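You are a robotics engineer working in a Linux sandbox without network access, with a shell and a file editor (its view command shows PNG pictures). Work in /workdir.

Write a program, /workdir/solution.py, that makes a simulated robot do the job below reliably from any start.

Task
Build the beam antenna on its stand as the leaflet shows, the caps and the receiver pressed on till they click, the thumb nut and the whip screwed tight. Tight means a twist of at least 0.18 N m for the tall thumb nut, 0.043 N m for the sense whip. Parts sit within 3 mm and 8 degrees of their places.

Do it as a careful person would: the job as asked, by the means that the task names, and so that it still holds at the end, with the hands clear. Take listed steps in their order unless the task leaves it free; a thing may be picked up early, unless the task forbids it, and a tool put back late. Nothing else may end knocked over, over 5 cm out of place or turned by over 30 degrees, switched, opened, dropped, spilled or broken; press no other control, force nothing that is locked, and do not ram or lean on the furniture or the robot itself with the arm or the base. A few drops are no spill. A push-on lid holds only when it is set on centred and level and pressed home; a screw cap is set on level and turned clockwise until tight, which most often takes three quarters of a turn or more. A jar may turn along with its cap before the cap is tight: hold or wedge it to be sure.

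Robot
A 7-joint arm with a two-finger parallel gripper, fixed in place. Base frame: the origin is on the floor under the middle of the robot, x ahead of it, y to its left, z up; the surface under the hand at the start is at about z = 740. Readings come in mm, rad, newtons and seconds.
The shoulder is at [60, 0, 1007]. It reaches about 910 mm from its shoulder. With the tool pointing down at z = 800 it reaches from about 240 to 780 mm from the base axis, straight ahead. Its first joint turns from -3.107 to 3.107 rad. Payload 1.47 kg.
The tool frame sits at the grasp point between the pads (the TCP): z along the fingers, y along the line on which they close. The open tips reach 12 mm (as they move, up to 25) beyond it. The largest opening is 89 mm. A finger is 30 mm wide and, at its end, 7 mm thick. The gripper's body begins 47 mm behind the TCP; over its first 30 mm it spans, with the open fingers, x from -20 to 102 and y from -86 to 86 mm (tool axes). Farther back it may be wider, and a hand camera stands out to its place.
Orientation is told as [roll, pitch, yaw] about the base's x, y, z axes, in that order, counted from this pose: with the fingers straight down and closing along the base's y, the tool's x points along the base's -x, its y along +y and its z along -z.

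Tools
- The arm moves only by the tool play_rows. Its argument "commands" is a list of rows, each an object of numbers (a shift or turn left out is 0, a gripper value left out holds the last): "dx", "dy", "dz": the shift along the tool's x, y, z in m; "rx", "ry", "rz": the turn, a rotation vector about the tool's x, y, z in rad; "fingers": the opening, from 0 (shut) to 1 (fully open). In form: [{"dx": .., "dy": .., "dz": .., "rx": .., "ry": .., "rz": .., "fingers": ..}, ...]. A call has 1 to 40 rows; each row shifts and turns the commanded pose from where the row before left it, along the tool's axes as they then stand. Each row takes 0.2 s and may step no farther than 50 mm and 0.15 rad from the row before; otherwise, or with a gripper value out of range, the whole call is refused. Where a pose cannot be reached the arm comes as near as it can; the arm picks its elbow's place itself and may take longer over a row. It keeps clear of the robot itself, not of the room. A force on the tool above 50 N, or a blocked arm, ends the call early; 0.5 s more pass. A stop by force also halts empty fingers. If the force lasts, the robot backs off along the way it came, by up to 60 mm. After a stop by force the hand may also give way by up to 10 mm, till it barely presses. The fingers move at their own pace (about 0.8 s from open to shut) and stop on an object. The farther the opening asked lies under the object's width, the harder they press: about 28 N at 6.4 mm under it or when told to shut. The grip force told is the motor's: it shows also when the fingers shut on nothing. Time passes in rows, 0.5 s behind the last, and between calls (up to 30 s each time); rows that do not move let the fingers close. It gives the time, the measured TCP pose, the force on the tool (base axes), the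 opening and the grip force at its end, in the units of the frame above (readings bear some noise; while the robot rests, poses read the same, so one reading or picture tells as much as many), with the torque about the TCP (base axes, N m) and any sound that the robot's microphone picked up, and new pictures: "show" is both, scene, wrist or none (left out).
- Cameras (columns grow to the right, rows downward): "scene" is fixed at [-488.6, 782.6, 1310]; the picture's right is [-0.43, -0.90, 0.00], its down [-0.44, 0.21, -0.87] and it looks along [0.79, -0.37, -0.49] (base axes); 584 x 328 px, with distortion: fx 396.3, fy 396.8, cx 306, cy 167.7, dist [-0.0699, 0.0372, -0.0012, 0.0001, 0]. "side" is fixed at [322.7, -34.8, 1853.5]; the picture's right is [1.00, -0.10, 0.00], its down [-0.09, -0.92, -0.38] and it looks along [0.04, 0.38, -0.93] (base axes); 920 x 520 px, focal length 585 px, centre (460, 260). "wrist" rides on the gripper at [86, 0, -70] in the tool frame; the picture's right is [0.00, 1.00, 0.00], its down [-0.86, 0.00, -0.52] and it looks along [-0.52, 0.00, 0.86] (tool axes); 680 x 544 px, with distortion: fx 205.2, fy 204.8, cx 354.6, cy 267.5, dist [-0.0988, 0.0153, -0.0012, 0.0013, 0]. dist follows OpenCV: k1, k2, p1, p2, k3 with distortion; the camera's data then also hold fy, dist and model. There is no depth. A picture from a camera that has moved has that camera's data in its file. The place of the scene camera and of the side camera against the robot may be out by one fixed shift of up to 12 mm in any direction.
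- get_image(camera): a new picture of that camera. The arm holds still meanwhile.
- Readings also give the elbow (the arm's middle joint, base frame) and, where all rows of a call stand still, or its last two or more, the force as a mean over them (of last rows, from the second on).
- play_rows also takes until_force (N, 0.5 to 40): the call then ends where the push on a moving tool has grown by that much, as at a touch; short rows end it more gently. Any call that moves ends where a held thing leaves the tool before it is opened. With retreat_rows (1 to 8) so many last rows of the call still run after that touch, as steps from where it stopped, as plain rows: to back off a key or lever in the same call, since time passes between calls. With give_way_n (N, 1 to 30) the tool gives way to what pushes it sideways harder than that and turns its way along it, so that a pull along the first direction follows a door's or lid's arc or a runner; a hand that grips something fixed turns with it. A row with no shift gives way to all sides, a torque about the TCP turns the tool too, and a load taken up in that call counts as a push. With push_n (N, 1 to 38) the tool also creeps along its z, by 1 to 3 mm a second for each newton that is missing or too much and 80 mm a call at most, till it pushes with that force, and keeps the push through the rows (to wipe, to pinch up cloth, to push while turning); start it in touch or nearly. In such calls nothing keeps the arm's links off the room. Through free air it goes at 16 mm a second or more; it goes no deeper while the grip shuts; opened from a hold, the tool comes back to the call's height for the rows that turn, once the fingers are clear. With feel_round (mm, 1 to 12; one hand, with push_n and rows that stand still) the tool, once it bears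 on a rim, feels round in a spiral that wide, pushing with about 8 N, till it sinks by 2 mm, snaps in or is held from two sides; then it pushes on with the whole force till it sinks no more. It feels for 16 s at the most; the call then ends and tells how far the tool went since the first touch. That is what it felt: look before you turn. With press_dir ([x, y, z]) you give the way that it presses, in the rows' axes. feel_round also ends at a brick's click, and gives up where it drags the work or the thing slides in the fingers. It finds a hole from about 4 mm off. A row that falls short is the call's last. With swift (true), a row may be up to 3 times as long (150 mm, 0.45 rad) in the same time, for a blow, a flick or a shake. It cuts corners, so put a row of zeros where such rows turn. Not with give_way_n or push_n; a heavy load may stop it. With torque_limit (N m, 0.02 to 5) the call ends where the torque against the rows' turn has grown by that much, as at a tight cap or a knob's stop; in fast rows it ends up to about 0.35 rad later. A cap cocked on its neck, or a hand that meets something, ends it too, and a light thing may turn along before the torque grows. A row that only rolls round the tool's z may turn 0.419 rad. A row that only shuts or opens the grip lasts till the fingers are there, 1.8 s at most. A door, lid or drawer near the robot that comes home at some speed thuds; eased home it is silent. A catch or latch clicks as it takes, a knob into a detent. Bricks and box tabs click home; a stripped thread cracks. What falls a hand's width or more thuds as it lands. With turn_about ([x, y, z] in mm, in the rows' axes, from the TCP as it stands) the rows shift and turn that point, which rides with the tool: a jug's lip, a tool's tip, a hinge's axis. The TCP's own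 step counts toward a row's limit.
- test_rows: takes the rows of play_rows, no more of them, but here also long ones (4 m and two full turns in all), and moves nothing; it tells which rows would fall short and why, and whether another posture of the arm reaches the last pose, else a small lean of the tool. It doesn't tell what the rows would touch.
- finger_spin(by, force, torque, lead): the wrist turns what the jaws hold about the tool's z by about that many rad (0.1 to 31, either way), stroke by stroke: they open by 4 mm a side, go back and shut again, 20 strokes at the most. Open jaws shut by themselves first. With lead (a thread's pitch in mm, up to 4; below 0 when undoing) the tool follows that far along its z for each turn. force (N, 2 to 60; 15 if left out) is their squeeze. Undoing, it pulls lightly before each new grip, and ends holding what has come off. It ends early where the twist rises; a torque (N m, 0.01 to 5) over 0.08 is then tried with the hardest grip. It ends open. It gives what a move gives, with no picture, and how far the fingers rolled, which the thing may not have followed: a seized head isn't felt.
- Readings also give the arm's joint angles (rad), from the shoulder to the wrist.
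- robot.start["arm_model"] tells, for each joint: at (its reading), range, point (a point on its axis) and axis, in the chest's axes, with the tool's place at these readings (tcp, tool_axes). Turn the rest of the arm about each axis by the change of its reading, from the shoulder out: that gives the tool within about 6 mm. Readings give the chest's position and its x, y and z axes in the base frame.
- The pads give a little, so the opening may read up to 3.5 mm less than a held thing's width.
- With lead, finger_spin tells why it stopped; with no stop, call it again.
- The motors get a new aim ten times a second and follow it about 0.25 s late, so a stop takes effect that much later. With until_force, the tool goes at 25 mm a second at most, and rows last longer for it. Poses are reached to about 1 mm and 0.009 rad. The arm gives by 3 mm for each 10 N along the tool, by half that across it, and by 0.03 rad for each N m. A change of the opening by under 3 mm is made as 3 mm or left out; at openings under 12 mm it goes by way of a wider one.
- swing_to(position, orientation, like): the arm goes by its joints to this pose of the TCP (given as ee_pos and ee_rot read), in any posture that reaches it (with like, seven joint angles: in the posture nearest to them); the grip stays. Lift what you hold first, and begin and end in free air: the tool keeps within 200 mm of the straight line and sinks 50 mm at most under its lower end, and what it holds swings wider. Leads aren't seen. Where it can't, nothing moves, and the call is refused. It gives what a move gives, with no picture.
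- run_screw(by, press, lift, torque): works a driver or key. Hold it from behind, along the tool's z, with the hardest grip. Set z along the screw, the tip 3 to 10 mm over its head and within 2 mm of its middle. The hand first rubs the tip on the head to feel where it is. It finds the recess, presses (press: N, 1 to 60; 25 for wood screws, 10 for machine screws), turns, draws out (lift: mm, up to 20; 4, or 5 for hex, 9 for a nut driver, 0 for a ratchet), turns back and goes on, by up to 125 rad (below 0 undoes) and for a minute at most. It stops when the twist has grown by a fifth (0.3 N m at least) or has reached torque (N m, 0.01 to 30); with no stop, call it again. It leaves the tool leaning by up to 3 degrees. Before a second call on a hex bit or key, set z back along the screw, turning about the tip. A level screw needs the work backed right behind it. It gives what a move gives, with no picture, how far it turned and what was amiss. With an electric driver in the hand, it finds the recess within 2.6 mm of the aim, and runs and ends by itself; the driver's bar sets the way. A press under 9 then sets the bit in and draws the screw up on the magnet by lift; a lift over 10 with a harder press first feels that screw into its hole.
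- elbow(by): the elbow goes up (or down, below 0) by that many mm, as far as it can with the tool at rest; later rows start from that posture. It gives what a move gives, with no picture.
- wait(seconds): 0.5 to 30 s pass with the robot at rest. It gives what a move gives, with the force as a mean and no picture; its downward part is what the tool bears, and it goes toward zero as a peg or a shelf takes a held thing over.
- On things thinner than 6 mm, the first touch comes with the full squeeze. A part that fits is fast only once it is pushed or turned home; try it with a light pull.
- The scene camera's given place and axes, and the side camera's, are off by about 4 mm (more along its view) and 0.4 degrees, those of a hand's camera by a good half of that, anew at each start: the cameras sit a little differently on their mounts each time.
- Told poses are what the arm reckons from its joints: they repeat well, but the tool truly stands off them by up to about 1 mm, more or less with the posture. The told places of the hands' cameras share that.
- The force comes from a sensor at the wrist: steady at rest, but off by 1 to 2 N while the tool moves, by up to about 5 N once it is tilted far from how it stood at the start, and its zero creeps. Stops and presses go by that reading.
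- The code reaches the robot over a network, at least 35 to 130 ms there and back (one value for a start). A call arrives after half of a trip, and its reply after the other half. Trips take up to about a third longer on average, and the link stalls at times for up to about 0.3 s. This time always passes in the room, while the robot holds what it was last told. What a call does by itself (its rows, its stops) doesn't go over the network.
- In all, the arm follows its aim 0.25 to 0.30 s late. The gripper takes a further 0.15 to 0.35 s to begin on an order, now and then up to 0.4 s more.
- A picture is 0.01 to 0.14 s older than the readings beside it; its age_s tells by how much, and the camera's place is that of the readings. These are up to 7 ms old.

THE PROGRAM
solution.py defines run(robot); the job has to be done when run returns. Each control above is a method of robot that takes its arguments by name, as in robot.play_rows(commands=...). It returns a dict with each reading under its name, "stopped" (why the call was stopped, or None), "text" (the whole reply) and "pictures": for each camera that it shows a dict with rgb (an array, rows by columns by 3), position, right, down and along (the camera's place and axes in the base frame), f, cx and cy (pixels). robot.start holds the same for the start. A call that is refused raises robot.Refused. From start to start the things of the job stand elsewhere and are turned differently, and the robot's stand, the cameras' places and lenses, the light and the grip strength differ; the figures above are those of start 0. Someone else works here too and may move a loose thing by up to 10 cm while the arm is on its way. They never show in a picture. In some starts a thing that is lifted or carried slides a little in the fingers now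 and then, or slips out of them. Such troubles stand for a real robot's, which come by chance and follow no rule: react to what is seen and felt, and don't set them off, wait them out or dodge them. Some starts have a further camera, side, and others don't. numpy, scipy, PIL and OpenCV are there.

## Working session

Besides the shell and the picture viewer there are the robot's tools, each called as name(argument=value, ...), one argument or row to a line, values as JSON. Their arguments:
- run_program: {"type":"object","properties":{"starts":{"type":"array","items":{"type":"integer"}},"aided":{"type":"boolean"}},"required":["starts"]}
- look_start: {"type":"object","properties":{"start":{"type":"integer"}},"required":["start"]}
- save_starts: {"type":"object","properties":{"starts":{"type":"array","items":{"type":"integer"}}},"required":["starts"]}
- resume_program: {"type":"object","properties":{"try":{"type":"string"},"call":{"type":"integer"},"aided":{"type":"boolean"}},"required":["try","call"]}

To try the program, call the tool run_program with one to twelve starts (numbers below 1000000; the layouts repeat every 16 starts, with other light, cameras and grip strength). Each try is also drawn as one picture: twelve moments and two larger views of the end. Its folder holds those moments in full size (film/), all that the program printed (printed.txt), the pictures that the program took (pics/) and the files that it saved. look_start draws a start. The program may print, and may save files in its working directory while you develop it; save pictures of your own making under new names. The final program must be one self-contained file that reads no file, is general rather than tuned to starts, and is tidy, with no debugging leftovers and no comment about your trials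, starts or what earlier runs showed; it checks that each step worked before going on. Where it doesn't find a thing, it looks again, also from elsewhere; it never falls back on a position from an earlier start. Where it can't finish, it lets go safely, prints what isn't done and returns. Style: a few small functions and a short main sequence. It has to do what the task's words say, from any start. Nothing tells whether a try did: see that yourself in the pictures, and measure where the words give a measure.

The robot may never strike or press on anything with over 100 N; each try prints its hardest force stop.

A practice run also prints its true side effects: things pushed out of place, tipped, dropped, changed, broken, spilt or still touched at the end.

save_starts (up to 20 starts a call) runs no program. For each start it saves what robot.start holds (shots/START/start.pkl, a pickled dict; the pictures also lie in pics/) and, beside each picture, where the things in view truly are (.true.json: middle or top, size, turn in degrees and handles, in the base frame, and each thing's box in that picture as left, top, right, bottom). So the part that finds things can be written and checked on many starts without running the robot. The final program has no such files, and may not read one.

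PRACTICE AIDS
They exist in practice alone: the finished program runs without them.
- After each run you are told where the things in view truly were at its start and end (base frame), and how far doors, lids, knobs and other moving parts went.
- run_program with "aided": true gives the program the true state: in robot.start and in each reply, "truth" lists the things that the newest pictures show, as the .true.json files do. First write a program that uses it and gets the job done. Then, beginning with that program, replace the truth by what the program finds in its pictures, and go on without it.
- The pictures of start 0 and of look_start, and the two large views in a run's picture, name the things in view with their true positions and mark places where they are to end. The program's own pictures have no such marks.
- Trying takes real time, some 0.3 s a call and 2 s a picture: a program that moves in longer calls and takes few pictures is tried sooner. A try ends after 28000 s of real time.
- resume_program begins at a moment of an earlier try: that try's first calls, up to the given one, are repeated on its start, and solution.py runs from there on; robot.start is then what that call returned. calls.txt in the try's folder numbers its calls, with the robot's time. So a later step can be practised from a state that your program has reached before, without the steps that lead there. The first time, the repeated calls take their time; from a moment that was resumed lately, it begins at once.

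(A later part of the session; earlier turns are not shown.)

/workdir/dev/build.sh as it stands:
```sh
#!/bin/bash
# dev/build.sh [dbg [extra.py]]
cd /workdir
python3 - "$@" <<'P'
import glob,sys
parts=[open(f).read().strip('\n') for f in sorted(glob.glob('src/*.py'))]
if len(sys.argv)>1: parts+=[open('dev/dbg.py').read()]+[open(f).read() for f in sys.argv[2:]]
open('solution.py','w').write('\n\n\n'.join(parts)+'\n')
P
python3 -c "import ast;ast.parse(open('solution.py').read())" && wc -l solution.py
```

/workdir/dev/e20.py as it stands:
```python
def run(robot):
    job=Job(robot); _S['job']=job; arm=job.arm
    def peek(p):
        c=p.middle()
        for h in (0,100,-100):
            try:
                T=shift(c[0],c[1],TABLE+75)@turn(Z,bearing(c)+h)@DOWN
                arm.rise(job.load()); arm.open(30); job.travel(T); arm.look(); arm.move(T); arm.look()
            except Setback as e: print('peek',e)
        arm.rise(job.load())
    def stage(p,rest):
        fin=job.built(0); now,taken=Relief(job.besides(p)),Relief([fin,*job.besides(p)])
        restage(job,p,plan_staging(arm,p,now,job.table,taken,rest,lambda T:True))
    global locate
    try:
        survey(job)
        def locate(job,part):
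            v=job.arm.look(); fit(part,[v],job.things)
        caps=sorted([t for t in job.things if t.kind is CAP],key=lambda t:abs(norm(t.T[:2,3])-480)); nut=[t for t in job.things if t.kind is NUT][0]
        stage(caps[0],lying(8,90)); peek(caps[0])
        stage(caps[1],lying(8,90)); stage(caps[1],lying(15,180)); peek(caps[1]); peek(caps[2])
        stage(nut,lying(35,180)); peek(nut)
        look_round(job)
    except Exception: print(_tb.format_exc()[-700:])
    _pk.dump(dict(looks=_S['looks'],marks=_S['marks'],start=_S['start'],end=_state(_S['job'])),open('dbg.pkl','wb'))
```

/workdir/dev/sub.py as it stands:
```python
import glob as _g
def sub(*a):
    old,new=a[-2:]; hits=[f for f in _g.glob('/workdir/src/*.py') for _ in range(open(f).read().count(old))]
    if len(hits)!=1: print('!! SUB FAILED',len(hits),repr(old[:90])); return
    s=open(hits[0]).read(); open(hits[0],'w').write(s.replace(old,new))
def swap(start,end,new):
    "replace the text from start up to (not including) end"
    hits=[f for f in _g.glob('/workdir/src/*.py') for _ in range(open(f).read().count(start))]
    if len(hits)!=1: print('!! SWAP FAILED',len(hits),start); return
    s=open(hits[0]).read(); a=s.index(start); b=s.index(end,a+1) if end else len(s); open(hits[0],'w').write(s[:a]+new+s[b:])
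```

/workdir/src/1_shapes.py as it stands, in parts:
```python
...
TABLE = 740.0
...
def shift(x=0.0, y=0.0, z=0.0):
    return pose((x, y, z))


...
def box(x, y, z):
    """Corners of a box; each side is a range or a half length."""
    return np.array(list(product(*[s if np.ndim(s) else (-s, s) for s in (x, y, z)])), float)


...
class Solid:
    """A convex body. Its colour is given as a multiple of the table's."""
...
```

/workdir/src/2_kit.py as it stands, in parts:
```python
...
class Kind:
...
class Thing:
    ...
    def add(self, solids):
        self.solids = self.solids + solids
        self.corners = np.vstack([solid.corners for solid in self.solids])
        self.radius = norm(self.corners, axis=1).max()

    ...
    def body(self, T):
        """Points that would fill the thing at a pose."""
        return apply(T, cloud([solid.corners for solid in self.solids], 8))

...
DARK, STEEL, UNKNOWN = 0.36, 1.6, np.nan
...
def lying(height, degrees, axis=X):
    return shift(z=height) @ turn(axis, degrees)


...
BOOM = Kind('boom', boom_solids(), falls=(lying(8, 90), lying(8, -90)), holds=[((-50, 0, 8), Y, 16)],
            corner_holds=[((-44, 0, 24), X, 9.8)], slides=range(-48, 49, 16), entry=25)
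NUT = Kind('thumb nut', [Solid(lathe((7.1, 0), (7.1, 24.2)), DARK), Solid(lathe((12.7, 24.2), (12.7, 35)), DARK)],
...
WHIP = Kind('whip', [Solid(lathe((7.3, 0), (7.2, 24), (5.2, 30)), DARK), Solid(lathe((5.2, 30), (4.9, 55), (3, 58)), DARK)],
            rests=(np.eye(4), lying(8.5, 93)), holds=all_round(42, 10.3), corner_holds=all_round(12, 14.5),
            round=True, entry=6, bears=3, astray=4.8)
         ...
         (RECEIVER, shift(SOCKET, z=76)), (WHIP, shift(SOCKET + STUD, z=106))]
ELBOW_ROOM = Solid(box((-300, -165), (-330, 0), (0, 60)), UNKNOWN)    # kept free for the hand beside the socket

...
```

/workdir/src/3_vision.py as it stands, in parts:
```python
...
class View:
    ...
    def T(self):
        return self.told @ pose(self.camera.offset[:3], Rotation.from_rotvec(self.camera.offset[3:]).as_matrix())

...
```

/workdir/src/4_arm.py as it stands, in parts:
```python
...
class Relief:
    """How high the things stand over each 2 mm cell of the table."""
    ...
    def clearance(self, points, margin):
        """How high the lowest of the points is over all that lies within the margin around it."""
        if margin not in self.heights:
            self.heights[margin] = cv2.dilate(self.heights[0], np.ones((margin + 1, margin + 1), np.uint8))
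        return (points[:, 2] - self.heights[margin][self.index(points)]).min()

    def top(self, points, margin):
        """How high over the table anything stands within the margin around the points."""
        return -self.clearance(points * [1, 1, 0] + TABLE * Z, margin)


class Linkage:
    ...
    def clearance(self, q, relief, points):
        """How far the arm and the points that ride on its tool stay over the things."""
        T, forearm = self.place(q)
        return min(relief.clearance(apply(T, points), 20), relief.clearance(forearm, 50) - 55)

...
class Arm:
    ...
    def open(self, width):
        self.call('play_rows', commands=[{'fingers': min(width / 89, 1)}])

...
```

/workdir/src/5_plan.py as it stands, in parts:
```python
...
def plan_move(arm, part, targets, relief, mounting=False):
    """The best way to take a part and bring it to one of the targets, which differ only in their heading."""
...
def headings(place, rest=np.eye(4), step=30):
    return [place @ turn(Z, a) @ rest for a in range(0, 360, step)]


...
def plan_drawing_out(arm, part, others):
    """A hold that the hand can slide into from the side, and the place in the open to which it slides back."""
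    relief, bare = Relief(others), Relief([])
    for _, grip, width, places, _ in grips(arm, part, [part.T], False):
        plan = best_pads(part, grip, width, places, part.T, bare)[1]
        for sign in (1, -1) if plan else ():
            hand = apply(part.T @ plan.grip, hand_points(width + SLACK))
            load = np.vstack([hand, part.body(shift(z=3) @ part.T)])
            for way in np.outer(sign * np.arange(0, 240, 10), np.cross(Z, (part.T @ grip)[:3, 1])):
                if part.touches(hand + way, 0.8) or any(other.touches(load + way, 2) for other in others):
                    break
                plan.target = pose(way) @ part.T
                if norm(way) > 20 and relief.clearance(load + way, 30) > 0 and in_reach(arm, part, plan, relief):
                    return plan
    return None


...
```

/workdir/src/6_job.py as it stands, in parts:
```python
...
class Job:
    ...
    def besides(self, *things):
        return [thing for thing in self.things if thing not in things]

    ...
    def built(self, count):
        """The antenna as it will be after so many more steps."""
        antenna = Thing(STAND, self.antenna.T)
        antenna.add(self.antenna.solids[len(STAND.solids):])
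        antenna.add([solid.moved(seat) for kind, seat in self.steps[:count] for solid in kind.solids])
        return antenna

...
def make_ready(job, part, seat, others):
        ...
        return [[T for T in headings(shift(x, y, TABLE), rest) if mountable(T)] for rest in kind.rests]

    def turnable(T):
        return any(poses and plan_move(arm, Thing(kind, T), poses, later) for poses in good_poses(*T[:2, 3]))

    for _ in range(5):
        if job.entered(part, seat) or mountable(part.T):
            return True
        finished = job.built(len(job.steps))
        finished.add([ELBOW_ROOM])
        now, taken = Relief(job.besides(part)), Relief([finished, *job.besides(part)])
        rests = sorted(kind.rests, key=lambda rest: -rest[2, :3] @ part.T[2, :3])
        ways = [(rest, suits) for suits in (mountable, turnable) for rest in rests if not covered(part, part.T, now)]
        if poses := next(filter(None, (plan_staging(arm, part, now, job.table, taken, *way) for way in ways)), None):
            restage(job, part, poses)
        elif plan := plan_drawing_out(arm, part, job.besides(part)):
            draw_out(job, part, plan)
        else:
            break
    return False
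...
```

```bash
cd /workdir; python3 - <<'E'
exec(open('/workdir/dev/sub.py').read())
sub("((-44, 0, 24), X, 9.8)","((-44, 0, 27), X, 9.8)")
sub("""    relief, bare = Relief(others), Relief([])
""","""    relief, bare = Relief(others), Relief([])
    if relief.top(part.body(part.T), 30) == 0:
        return None
""")
sub("if norm(way) > 20 and relief.clearance(load + way, 30) > 0 and","if relief.clearance(load + way, 32) > 0 and")
sub("""        finished = job.built(len(job.steps))
        finished.add([ELBOW_ROOM])
        now, taken = Relief(job.besides(part)), Relief([finished, *job.besides(part)])
""","""        reserved = [Thing(ELBOW_ROOM, job.antenna.T)] if kind is WHIP else []
        now, taken = Relief(job.besides(part)), Relief([*reserved, *others, *job.besides(part)])
""")
sub("ELBOW_ROOM = Solid(box((-300, -165), (-330, 0), (0, 60)), UNKNOWN)    # kept free for the hand beside the socket",
    "ELBOW_ROOM = Kind('room for the hand beside the socket', [Solid(box((-300, -165), (-330, 0), (0, 60)), UNKNOWN)])")
s=open('dev/e20.py').read()
s=s.replace("def stage(p,rest):","def stage(p,rest,then=None):").replace("rest,lambda T:True))","rest,lambda T:then is None or plan_move(arm,Thing(p.kind,T),headings(shift(*T[:2,3],TABLE),then),now)))")
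s=s.replace("stage(caps[1],lying(8,90));","stage(caps[1],lying(8,90),lying(15,180));").replace("stage(nut,lying(35,180))","stage(nut,lying(7.3,78),lying(35,180)); stage(nut,lying(35,180))")
open('dev/e20.py','w').write(s)
E
timeout 200 python3 dev/t_drop.py boom open 8 2; dev/build.sh dbg dev/e20.py
```

```text
ok   _start7 0 rest 0 [ 122. -218.] r378 h-99 0s
FAIL _start7 0 rest 2 [ 103. -263.] r330 h-92 1s
FAIL _start7 0 rest 1 [  68. -194.] r386 h-17 1s
ok   start14 0 rest 0 [  63. -130.] r395 h-156 R0/0w10g0 1s
FAIL _start0 0 rest 2 [ -79. -108.] r520 h112 1s
FAIL _start0 0 rest 1 [ -42. -177.] r447 h-73 1s
ok   start10 0 rest 0 [ -66. -191.] r434 h122 0s
FAIL _start2 0 rest 1 [  31. -238.] r298 h-43 1s
boom open 3 of 8
1452 solution.py
```

run_program(
  starts=[1,9],
  aided=true,
)

```text
start 1: the program ran to its end; ended at 155 s after 81 calls; force stops 0; side effects: none; picture: runs/038_start1/film.png
truly, at the start (base frame, mm): antenna boom middle [343.0, 107.0, 759.0], turned -91.0 degrees; blue antenna element middle [508.0, -281.0, 747.0], turned -180.0 degrees; red antenna element middle [277.0, -250.0, 747.0], turned 170.0 degrees; orange antenna element middle [388.0, -24.0, 747.0], turned -1.0 degrees; yellow antenna element middle [593.0, -312.0, 747.0], turned -140.0 degrees; green antenna element middle [549.0, -103.0, 747.0], turned -63.0 degrees; purple antenna element middle [390.0, -250.0, 747.0], turned -18.0 degrees; tall thumb nut middle [423.0, 131.0, 751.0], turned -83.0 degrees; push cap middle [516.0, 228.0, 747.0], turned 87.0 degrees; push cap middle [285.0, 91.0, 747.0], turned -78.0 degrees; push cap middle [390.0, 280.0, 747.0], turned -149.0 degrees; push cap middle [525.0, 296.0, 747.0], turned 83.0 degrees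; push cap middle [448.0, 282.0, 747.0], turned -142.0 degrees; push cap middle [726.0, 323.0, 747.0], turned -9.0 degrees; signal receiver middle [483.0, 519.0, 756.0], turned 52.0 degrees; sense whip middle [303.0, 363.0, 747.0], turned 159.0 degrees
truly, at the end (base frame, mm): antenna boom middle [343.0, 107.0, 759.0], turned -91.0 degrees; blue antenna element middle [508.0, -281.0, 747.0], turned -180.0 degrees; red antenna element middle [277.0, -250.0, 747.0], turned 170.0 degrees; orange antenna element middle [388.0, -24.0, 747.0], turned -1.0 degrees; yellow antenna element middle [593.0, -312.0, 747.0], turned -140.0 degrees; green antenna element middle [549.0, -103.0, 747.0], turned -63.0 degrees; purple antenna element middle [390.0, -250.0, 747.0], turned -18.0 degrees; tall thumb nut middle [423.0, 131.0, 751.0], turned -83.0 degrees; push cap middle [516.0, 228.0, 747.0], turned 87.0 degrees; push cap middle [285.0, 91.0, 747.0], turned -78.0 degrees; push cap middle [433.0, 337.0, 747.0], turned -178.0 degrees; push cap middle [525.0, 296.0, 747.0], turned 83.0 degrees; push cap middle [440.0, 262.0, 747.0], turned 47.0 degrees; push cap middle [726.0, 323.0, 747.0], turned -9.0 degrees; signal receiver middle [483.0, 519.0, 756.0], turned 52.0 degrees; sense whip middle [303.0, 363.0, 747.0], turned 159.0 degrees
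job,p,plan_staging(arm,p,now,job.table,taken,rest,lambda T:then is None or plan_move(arm,Thing(p.kind,T),headings(shift(*T[:2,3],TABLE),then),now)))
    ~~~~~~~^^^^^^^^^^^^^^^^^^^^^^^^^^^^^^^^^^^^^^^^^^^^^^^^^^^^^^^^^^^^^^^^^^^^^^^^^^^^^^^^^^^^^^^^^^^^^^^^^^^^^^^^^^^^^^^^^^^^^^^^^^^^^^^^^^^^^^^^^^^^^^^^^^^^^
  File "solution.py", line 1384, in g
    r=f(job,*a,**k)
  File "solution.py", line 1136, in restage
    grasp(job, part, poses)
    ~~~~~^^^^^^^^^^^^^^^^^^
  File "solution.py", line 1384, in g
    r=f(job,*a,**k)
  File "solution.py", line 1108, in grasp
    raise Setback(f'the fingers missed the {part.kind.name}')
<run_path>.Setback: [call 81 grasp step 0] the fingers missed the cap

start 9: the program ran to its end; ended at 304 s after 189 calls; force stops 0; side effects: none; picture: runs/038_start9/film.png
truly, at the start (base frame, mm): antenna boom middle [303.0, 205.0, 759.0], turned 145.0 degrees; blue antenna element middle [716.0, 45.0, 747.0], turned 53.0 degrees; red antenna element middle [549.0, -65.0, 747.0], turned 45.0 degrees; orange antenna element middle [831.0, 171.0, 747.0], turned -174.0 degrees; yellow antenna element middle [683.0, 3.0, 747.0], turned 47.0 degrees; green antenna element middle [649.0, 253.0, 747.0], turned -10.0 degrees; purple antenna element middle [626.0, -56.0, 747.0], turned 45.0 degrees; tall thumb nut middle [143.0, 487.0, 751.0], turned 163.0 degrees; push cap middle [60.0, 542.0, 747.0], turned 130.0 degrees; push cap middle [114.0, 415.0, 747.0], turned 114.0 degrees; push cap middle [45.0, 621.0, 747.0], turned 29.0 degrees; push cap middle [398.0, 410.0, 747.0], turned 31.0 degrees; push cap middle [326.0, 353.0, 747.0], turned 153.0 degrees; push cap middle [357.0, 594.0, 747.0], turned 37.0 degrees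; signal receiver middle [45.0, 476.0, 756.0], turned 173.0 degrees; sense whip middle [213.0, 420.0, 747.0], turned 89.0 degrees
truly, at the end (base frame, mm): antenna boom middle [303.0, 205.0, 759.0], turned 145.0 degrees; blue antenna element middle [716.0, 45.0, 747.0], turned 53.0 degrees; red antenna element middle [549.0, -65.0, 747.0], turned 45.0 degrees; orange antenna element middle [831.0, 171.0, 747.0], turned -174.0 degrees; yellow antenna element middle [683.0, 3.0, 747.0], turned 47.0 degrees; green antenna element middle [649.0, 253.0, 747.0], turned -10.0 degrees; purple antenna element middle [626.0, -56.0, 747.0], turned 45.0 degrees; tall thumb nut middle [145.0, 490.0, 757.0], turned 168.0 degrees; push cap middle [60.0, 542.0, 747.0], turned 130.0 degrees; push cap middle [114.0, 407.0, 747.0], turned -146.0 degrees; push cap middle [45.0, 621.0, 747.0], turned 29.0 degrees; push cap middle [398.0, 410.0, 747.0], turned 31.0 degrees; push cap middle [323.0, 360.0, 748.0], turned 178.0 degrees; push cap middle [357.0, 594.0, 747.0], turned 37.0 degrees; signal receiver middle [45.0, 476.0, 756.0], turned 173.0 degrees; sense whip middle [213.0, 420.0, 747.0], turned 89.0 degrees
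```

```bash
cd /workdir; wc -l src/*; ls dev runs | head -100
```

```text
  139 src/1_shapes.py
  136 src/2_kit.py
  327 src/3_vision.py
  186 src/4_arm.py
  156 src/5_plan.py
  384 src/6_job.py
 1328 total
dev:
all.py
ba.py
ba1.pkl
ba2.pkl
base.py
build.sh
cam.py
dbg.py
dbglib.py
e1.py
e10.py
e11.py
e12.py
e13.py
e14.py
e15.py
e16.py
e17.py
e18.py
e2.py
e20.py
e3.py
e4.py
e5.py
e6.py
e7.py
e8.py
e9.py
env.py
fitv.py
ik.py
kin.py
lg.sh
mont.py
res.py
see.py
sub.py
summ.py
t_close.py
t_drop.py
t_find.py
t_ins.py
t_plan.py
x.py

runs:
002_start14
003_start1
004_start1
005_start1
006_start1
007_start1
008_start0
008_start1
008_start2
008_start3
008_start4
008_start5
008_start6
008_start7
009_start10
009_start11
009_start12
009_start13
009_start14
009_start15
009_start8
009_start9
010_start1
011_start1
012_start1
013_start1
014_start1
015_start1
016_start1
017_start1
018_start1
019_start1
020_start1
021_start1
022_start1
023_start1
024_start1
025_start1
026_start1
027_start1
028_start1
029_start1
030_start1
031_start1
032_start1
032_start2
032_start3
033_start1
033_start2
033_start3
034_start0
034_start10
034_start12
```

```bash
cd /workdir; cat src/1_shapes* src/2_kit*
```

```text
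"""Builds the beam antenna on its stand.

Things are found by fitting their shapes to pictures of the wrist camera. Each part is picked up, turned over on
the table if need be, lined up over its seat, lowered by touch and then pressed or screwed home.
Lengths are in mm, forces in N, and poses are 4 x 4 matrices in the base frame.
"""
from collections import Counter
from dataclasses import dataclass
from functools import lru_cache
from itertools import product

import cv2
import numpy as np
from numpy.linalg import inv, norm
from scipy.spatial import ConvexHull
from scipy.spatial.transform import Rotation

TABLE = 740.0
X, Y, Z = np.eye(3)


class Setback(Exception):
    """A step did not work out, and may be tried again."""


class Refusal(Setback):
    """The robot would not make a move."""


# ---------------------------------------------------------------- poses and solids

def pose(position=(0, 0, 0), axes=np.eye(3)):
    T = np.eye(4)
    T[:3, :3], T[:3, 3] = axes, position
    return T


def shift(x=0.0, y=0.0, z=0.0):
    return pose((x, y, z))


def turn(axis, degrees):
    return pose(axes=Rotation.from_rotvec(np.radians(degrees) * axis).as_matrix())


def tool_pose(reply):
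    return pose(reply['ee_pos'], Rotation.from_euler('xyz', reply['ee_rot']).as_matrix() * [-1, 1, -1])


def apply(T, points):
    return np.asarray(points, float) @ T[:3, :3].T + T[:3, 3]


def twist(A, B):
    """The rotation vector that turns pose A into pose B, in A's axes."""
    return Rotation.from_matrix(A[:3, :3].T @ B[:3, :3]).as_rotvec()


def apart(A, B):
    return norm(A[:3, 3] - B[:3, 3])


def bearing(v):
    return np.degrees(np.arctan2(v[1], v[0]))


def box(x, y, z):
    """Corners of a box; each side is a range or a half length."""
    return np.array(list(product(*[s if np.ndim(s) else (-s, s) for s in (x, y, z)])), float)


def lathe(*profile, sides=20):
    """Corners of a round body about z with the given (radius, height) outline."""
    a = np.arange(sides) * 2 * np.pi / sides
    return np.vstack([np.c_[r * np.cos(a), r * np.sin(a), np.full(sides, z)] for r, z in profile])


def cloud(bodies, spacing):
    """A lattice of points that fills the bounding box of each body."""
    return np.vstack([list(product(*[np.linspace(a, b, int((b - a) / spacing) + 2) for a, b in zip(c.min(0), c.max(0))]))
                      for c in bodies])


class Solid:
    """A convex body. Its colour is given as a multiple of the table's."""

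    def __init__(self, corners, colour):
        hull = ConvexHull(corners)
        self.corners, self.colour = corners, np.ones(3) * colour
        self.planes = np.unique(hull.equations.round(5), axis=0)
        self.centre = (corners.min(0) + corners.max(0)) / 2
        self.radius = norm(corners - self.centre, axis=1).max()
        normals = hull.equations[:, :3]
        edges = [(np.delete(hull.simplices[f], k), (f, g)) for f, beside in enumerate(hull.neighbors)
                 for k, g in enumerate(beside) if f < g and normals[f] @ normals[g] < 0.9999]
        self.edges, self.faces = corners[[e for e, _ in edges]], normals[[f for _, f in edges]]

    def moved(self, T):
        return Solid(apply(T, self.corners), self.colour)


def cast(things, origins, rays):
    """The distance along each ray to the first of the things or to the table, and the colour seen there."""
    origins = np.broadcast_to(origins, rays.shape)
    depth, colour = (origins[:, 2] - TABLE + 3) / np.maximum(-rays[:, 2], 1e-3), np.ones(rays.shape)

    def passing(o, d, centre, radius):
        v = centre - o
        return np.nonzero(np.einsum('ij,ij->i', v, v) - np.einsum('ij,ij->i', v, d) ** 2 < radius ** 2)[0]

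    for thing in things:
        near = passing(origins, rays, thing.T[:3, 3], thing.radius)
        o, d = apply(inv(thing.T), origins[near]), rays[near] @ thing.T[:3, :3]
        for solid in thing.solids if len(near) else ():
            i = passing(o, d, solid.centre, solid.radius)
            if len(i):
                slope = d[i] @ solid.planes[:, :3].T + 1e-9
                t = -(o[i] @ solid.planes[:, :3].T + solid.planes[:, 3]) / slope
                entry = np.where(slope < 0, t, 0)
                face, entry = entry.argmax(1), entry.max(1)
                hit = (entry < np.where(slope > 0, t, np.inf).min(1)) & (entry < depth[near[i]])
                light = 0.42 + 0.58 * np.clip(solid.planes[face[hit], :3] @ thing.T[2, :3], -0.3, 1)
                depth[near[i[hit]]], colour[near[i[hit]]] = entry[hit], np.outer(light, solid.colour)
    return depth, colour


def grid(centre, half, step, height):
    """A level square grid of points."""
    a = np.arange(-(half // step), half // step + 1) * step
    return np.dstack([*np.meshgrid(centre[0] + a, centre[1] + a), np.full((len(a), len(a)), height)])


def from_above(things, cells):
    """The height and colour of the things over each cell of a grid."""
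    origins = (cells * [1, 1, 0]).reshape(-1, 3) + (TABLE + 500) * Z
    depth, colour = cast(things, origins, np.broadcast_to(-Z, origins.shape))
    return np.float32(np.maximum(TABLE + 500 - depth, TABLE).reshape(cells.shape[:2])), colour.reshape(cells.shape)


# ---------------------------------------------------------------- the kit

@dataclass(eq=False)
class Kind:
    name: str
    solids: list
    rests: tuple = (np.eye(4),)     # the ways it is laid on the table, upright first
    falls: tuple = ()               # further ways in which it may lie after a fall
    holds: tuple = ()               # (point, closing axis, width) for the fingers
    corner_holds: tuple = ()        # weaker holds, good enough for moving it on the table
    round: bool = False             # the same all round its z
    turns: int = 2                  # how many headings look alike from afar
    slides: tuple = (0,)            # how far along its length it may lie off its look from afar
    lean: float = 0                 # how far from plumb the hand may be when it mounts it, in degrees
    entry: float = 0                # how high over its seat it first meets what it goes on
    bears: float = 0                # how high over its seat it comes to bear once it has found its way in
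    astray: float = 5               # from what height on it cannot have found its way in


class Thing:
    def __init__(self, kind, T):
        self.kind, self.T, self.solids, self.radius = kind, T, [], 0
        self.add(kind.solids)

    def add(self, solids):
        self.solids = self.solids + solids
        self.corners = np.vstack([solid.corners for solid in self.solids])
        self.radius = norm(self.corners, axis=1).max()

    def middle(self):
        return apply(self.T, (self.corners.min(0) + self.corners.max(0)) / 2)

    def body(self, T):
        """Points that would fill the thing at a pose."""
        return apply(T, cloud([solid.corners for solid in self.solids], 8))

    def touches(self, points, margin):
        local = apply(inv(self.T), points)
        local = local[((local > self.corners.min(0) - margin) & (local < self.corners.max(0) + margin)).all(1)]
        return any(((local @ s.planes[:, :3].T + s.planes[:, 3]).max(1) < margin).any() for s in self.solids)

    def overlaps(self, other):
        return self.touches(apply(other.T, [solid.centre for solid in other.solids]), 2)


DARK, STEEL, UNKNOWN = 0.36, 1.6, np.nan
POSTS = (-150, -97, -44, 44, 110, 176)
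SOCKET, STUD = -204, -9


def lying(height, degrees, axis=X):
    return shift(z=height) @ turn(axis, degrees)


def all_round(height, width):
    return [((0, 0, height), turn(Z, a)[:3, 0], width) for a in range(0, 180, 15)]


def element(name, length, colour):
    def rod(a, b):
        return apply(lying(7, 90), lathe((3.3, a), (3.3, b), sides=12))

    end = length / 2
    solids = [Solid(box(11, 13, (0, 14)), colour), Solid(box(5.2, 3.7, (-0.1, 14.1)), 0.2 * np.array(colour)),
              Solid(rod(8 - end, end - 8), colour)] + [Solid(rod(s * (end - 8), s * end), STEEL) for s in (1, -1)]
    return Kind(f'{name} element', solids, falls=(lying(11, 90, Y),), holds=[((0, 0, 8), X, 22)],
                corner_holds=[hold for s in (1, -1) for hold in (((8 * s, 0, 11), Y, 26), ((0, 45 * s, 7), X, 6.4))],
                turns=1, entry=22)


def stand_solids():
    wall = np.array([(x, y, z) for x in (-28, 28) for y, z in ((8.4, 50), (13.5, 50), (13.5, 61), (11, 61), (8.4, 58.5))])
    return [Solid(lathe((70, 0), (70, 13), (68, 15), sides=48), 0.48), Solid(lathe((15.8, 15), (15.8, 22)), 0.9),
            Solid(lathe((11, 22), (11, 44)), 0.9), Solid(box(28, 13.5, (44, 50)), 0.28),
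            Solid(wall, 0.5), Solid(wall * [1, -1, 1], 0.5), Solid(lathe((3.1, 61), (3.1, 73.5), (2, 75)), STEEL)]


def boom_solids():
    post = [Solid(box(4.9, 3.4, (16, 29.5)), DARK), Solid(lathe((2.4, 29.5), (2.4, 37), (1.4, 38), sides=12), DARK)]
    return [Solid(box((-228.5, 196.5), 8, (0, 16)), 1.6), Solid(box((-232, -228.5), 8, (0, 16)), DARK),
            Solid(box((196.5, 200), 8, (0, 16)), DARK), Solid(lathe((3.3, 15), (3.3, 16.1)), DARK),
            Solid(box(18, 8, (16, 26)) + SOCKET * X, 0.45), Solid(box(13.5, 2, (25, 26.1)) + SOCKET * X, 0.16),
            *[solid.moved(shift(x)) for x in POSTS for solid in post]]


def receiver_solids():
    case = np.vstack([lathe((4, 0), (4, 28), sides=12) + corner for corner in box(18, 12, (0,))])
    blades = [Solid(box(x, 1.7, (-6, 0)), DARK) for x in ((-13, -6.6), (-3.1, 12.7))]
    stud = [Solid(lathe((5, 28), (5, 30.5), sides=6), (1.5, 1.3, 0.6)), Solid(lathe((3, 30.5), (3, 34.5), (2, 36)), STEEL)]
    marks = [Solid(box((6, 16), 8, (27, 28.2)), (1.6, 0.9, 0.5)), Solid(box(16, (-16.2, -15), (10, 22)), (0.5, 0.64, 0.6))]
    return [Solid(case, (0.51, 1.06, 1.04)), *blades, *marks, *[solid.moved(shift(STUD)) for solid in stud]]


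STAND = Kind('stand', stand_solids(), turns=4)
HOLDER = Kind('holder', [Solid(box(62, 32, (0, 4)), 0.6), Solid(box((3, 47), 19, (4, 16)), 0.6),
                         Solid(box((11, 39), 2, (15, 16.1)), 0.16), Solid(lathe((3, 4), (3, 12)) - 40 * X, STEEL)])
LEAFLET = Kind('leaflet', [Solid(apply(lying(4, -30), box(210, (0, 2), (0, 297))), 2.1)],
               (np.eye(4), turn(Z, 180)), turns=1)
ROBOT = Kind('robot', [Solid(lathe((90, 0), (90, 220)), UNKNOWN)])
BOOM = Kind('boom', boom_solids(), falls=(lying(8, 90), lying(8, -90)), holds=[((-50, 0, 8), Y, 16)],
            corner_holds=[((-44, 0, 27), X, 9.8)], slides=range(-48, 49, 16), entry=25)
NUT = Kind('thumb nut', [Solid(lathe((7.1, 0), (7.1, 24.2)), DARK), Solid(lathe((12.7, 24.2), (12.7, 35)), DARK)],
           rests=(np.eye(4), lying(7.3, 78)), falls=(lying(35, 180),), holds=all_round(30, 25),
           corner_holds=[*all_round(7, 14.2), ((0, 0, 17.5), Z, 35)], round=True, entry=9, bears=6, astray=7.8)
ELEMENTS = [element('blue', 176, (0.55, 0.78, 1.3)), element('red', 164, (1.42, 0.64, 0.6)),
            element('orange', 154, (1.58, 0.89, 0.45)), element('yellow', 148, (1.63, 1.38, 0.56)),
            element('green', 142, (0.55, 1.04, 0.66)), element('purple', 136, (1.01, 0.66, 1.19))]
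CAP = Kind('cap', [Solid(lathe((8, 0), (8, 15)), 1.65)], rests=(np.eye(4), lying(8, 90)), holds=all_round(9, 16),
           corner_holds=[*all_round(3, 16), *all_round(12, 16), ((0, 0, 7.5), Z, 15)], round=True, entry=8, bears=1.3)
RECEIVER = Kind('receiver', receiver_solids(), rests=[lying(h, a, axis) for h, axis in ((16, X), (22, Y)) for a in (90, -90)],
                falls=(lying(6.2, 23), lying(6.2, -23)), holds=[((0, 0, 14), X, 44), ((0, 0, 14), Y, 32)],
                corner_holds=[(corner, Z, 29) for corner in box(17, 11, (14,))], turns=4, lean=45, entry=6, bears=1.8, astray=4.6)
WHIP = Kind('whip', [Solid(lathe((7.3, 0), (7.2, 24), (5.2, 30)), DARK), Solid(lathe((5.2, 30), (4.9, 55), (3, 58)), DARK)],
            rests=(np.eye(4), lying(8.5, 93)), holds=all_round(42, 10.3), corner_holds=all_round(12, 14.5),
            round=True, entry=6, bears=3, astray=4.8)

STEPS = [(BOOM, shift(z=50)), (NUT, shift(z=66)),
         *[(kind, shift(x, z=66)) for kind, x in zip(ELEMENTS, POSTS)], *[(CAP, shift(x, z=80)) for x in POSTS],
         (RECEIVER, shift(SOCKET, z=76)), (WHIP, shift(SOCKET + STUD, z=106))]
ELBOW_ROOM = Kind('room for the hand beside the socket', [Solid(box((-300, -165), (-330, 0), (0, 60)), UNKNOWN)])


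def fingertip(opening):
    """How far the fingertips reach beyond the tool frame."""
    return np.sqrt(55 ** 2 - (opening / 2 - 9) ** 2) - 30


def hand_boxes(opening):
    """The pad, plate and rib of both fingers, then the rest of the hand, in the tool frame."""
    tip, y = fingertip(opening), opening / 2
    side = [box(13.7, (y, y + 2), (tip - 38, tip - 0.2)), box(15.3, (y + 2, y + 7.8), (tip - 38, tip)),
            box(10, (y + 2, y + 12.6), (tip - 38, tip - 11.7)), box(19, (y, y + 22), (tip - 50, tip - 36))]
    return [*[b * [1, s, 1] for b in side for s in (1, -1)], box(19, y + 34, (-47, tip - 50)),
            box(20, 59 + 0.3 * opening, (-95, -47)), box((-20, 102), 45, (-100, -47)), box(40, 40, (-250, -80))]
```

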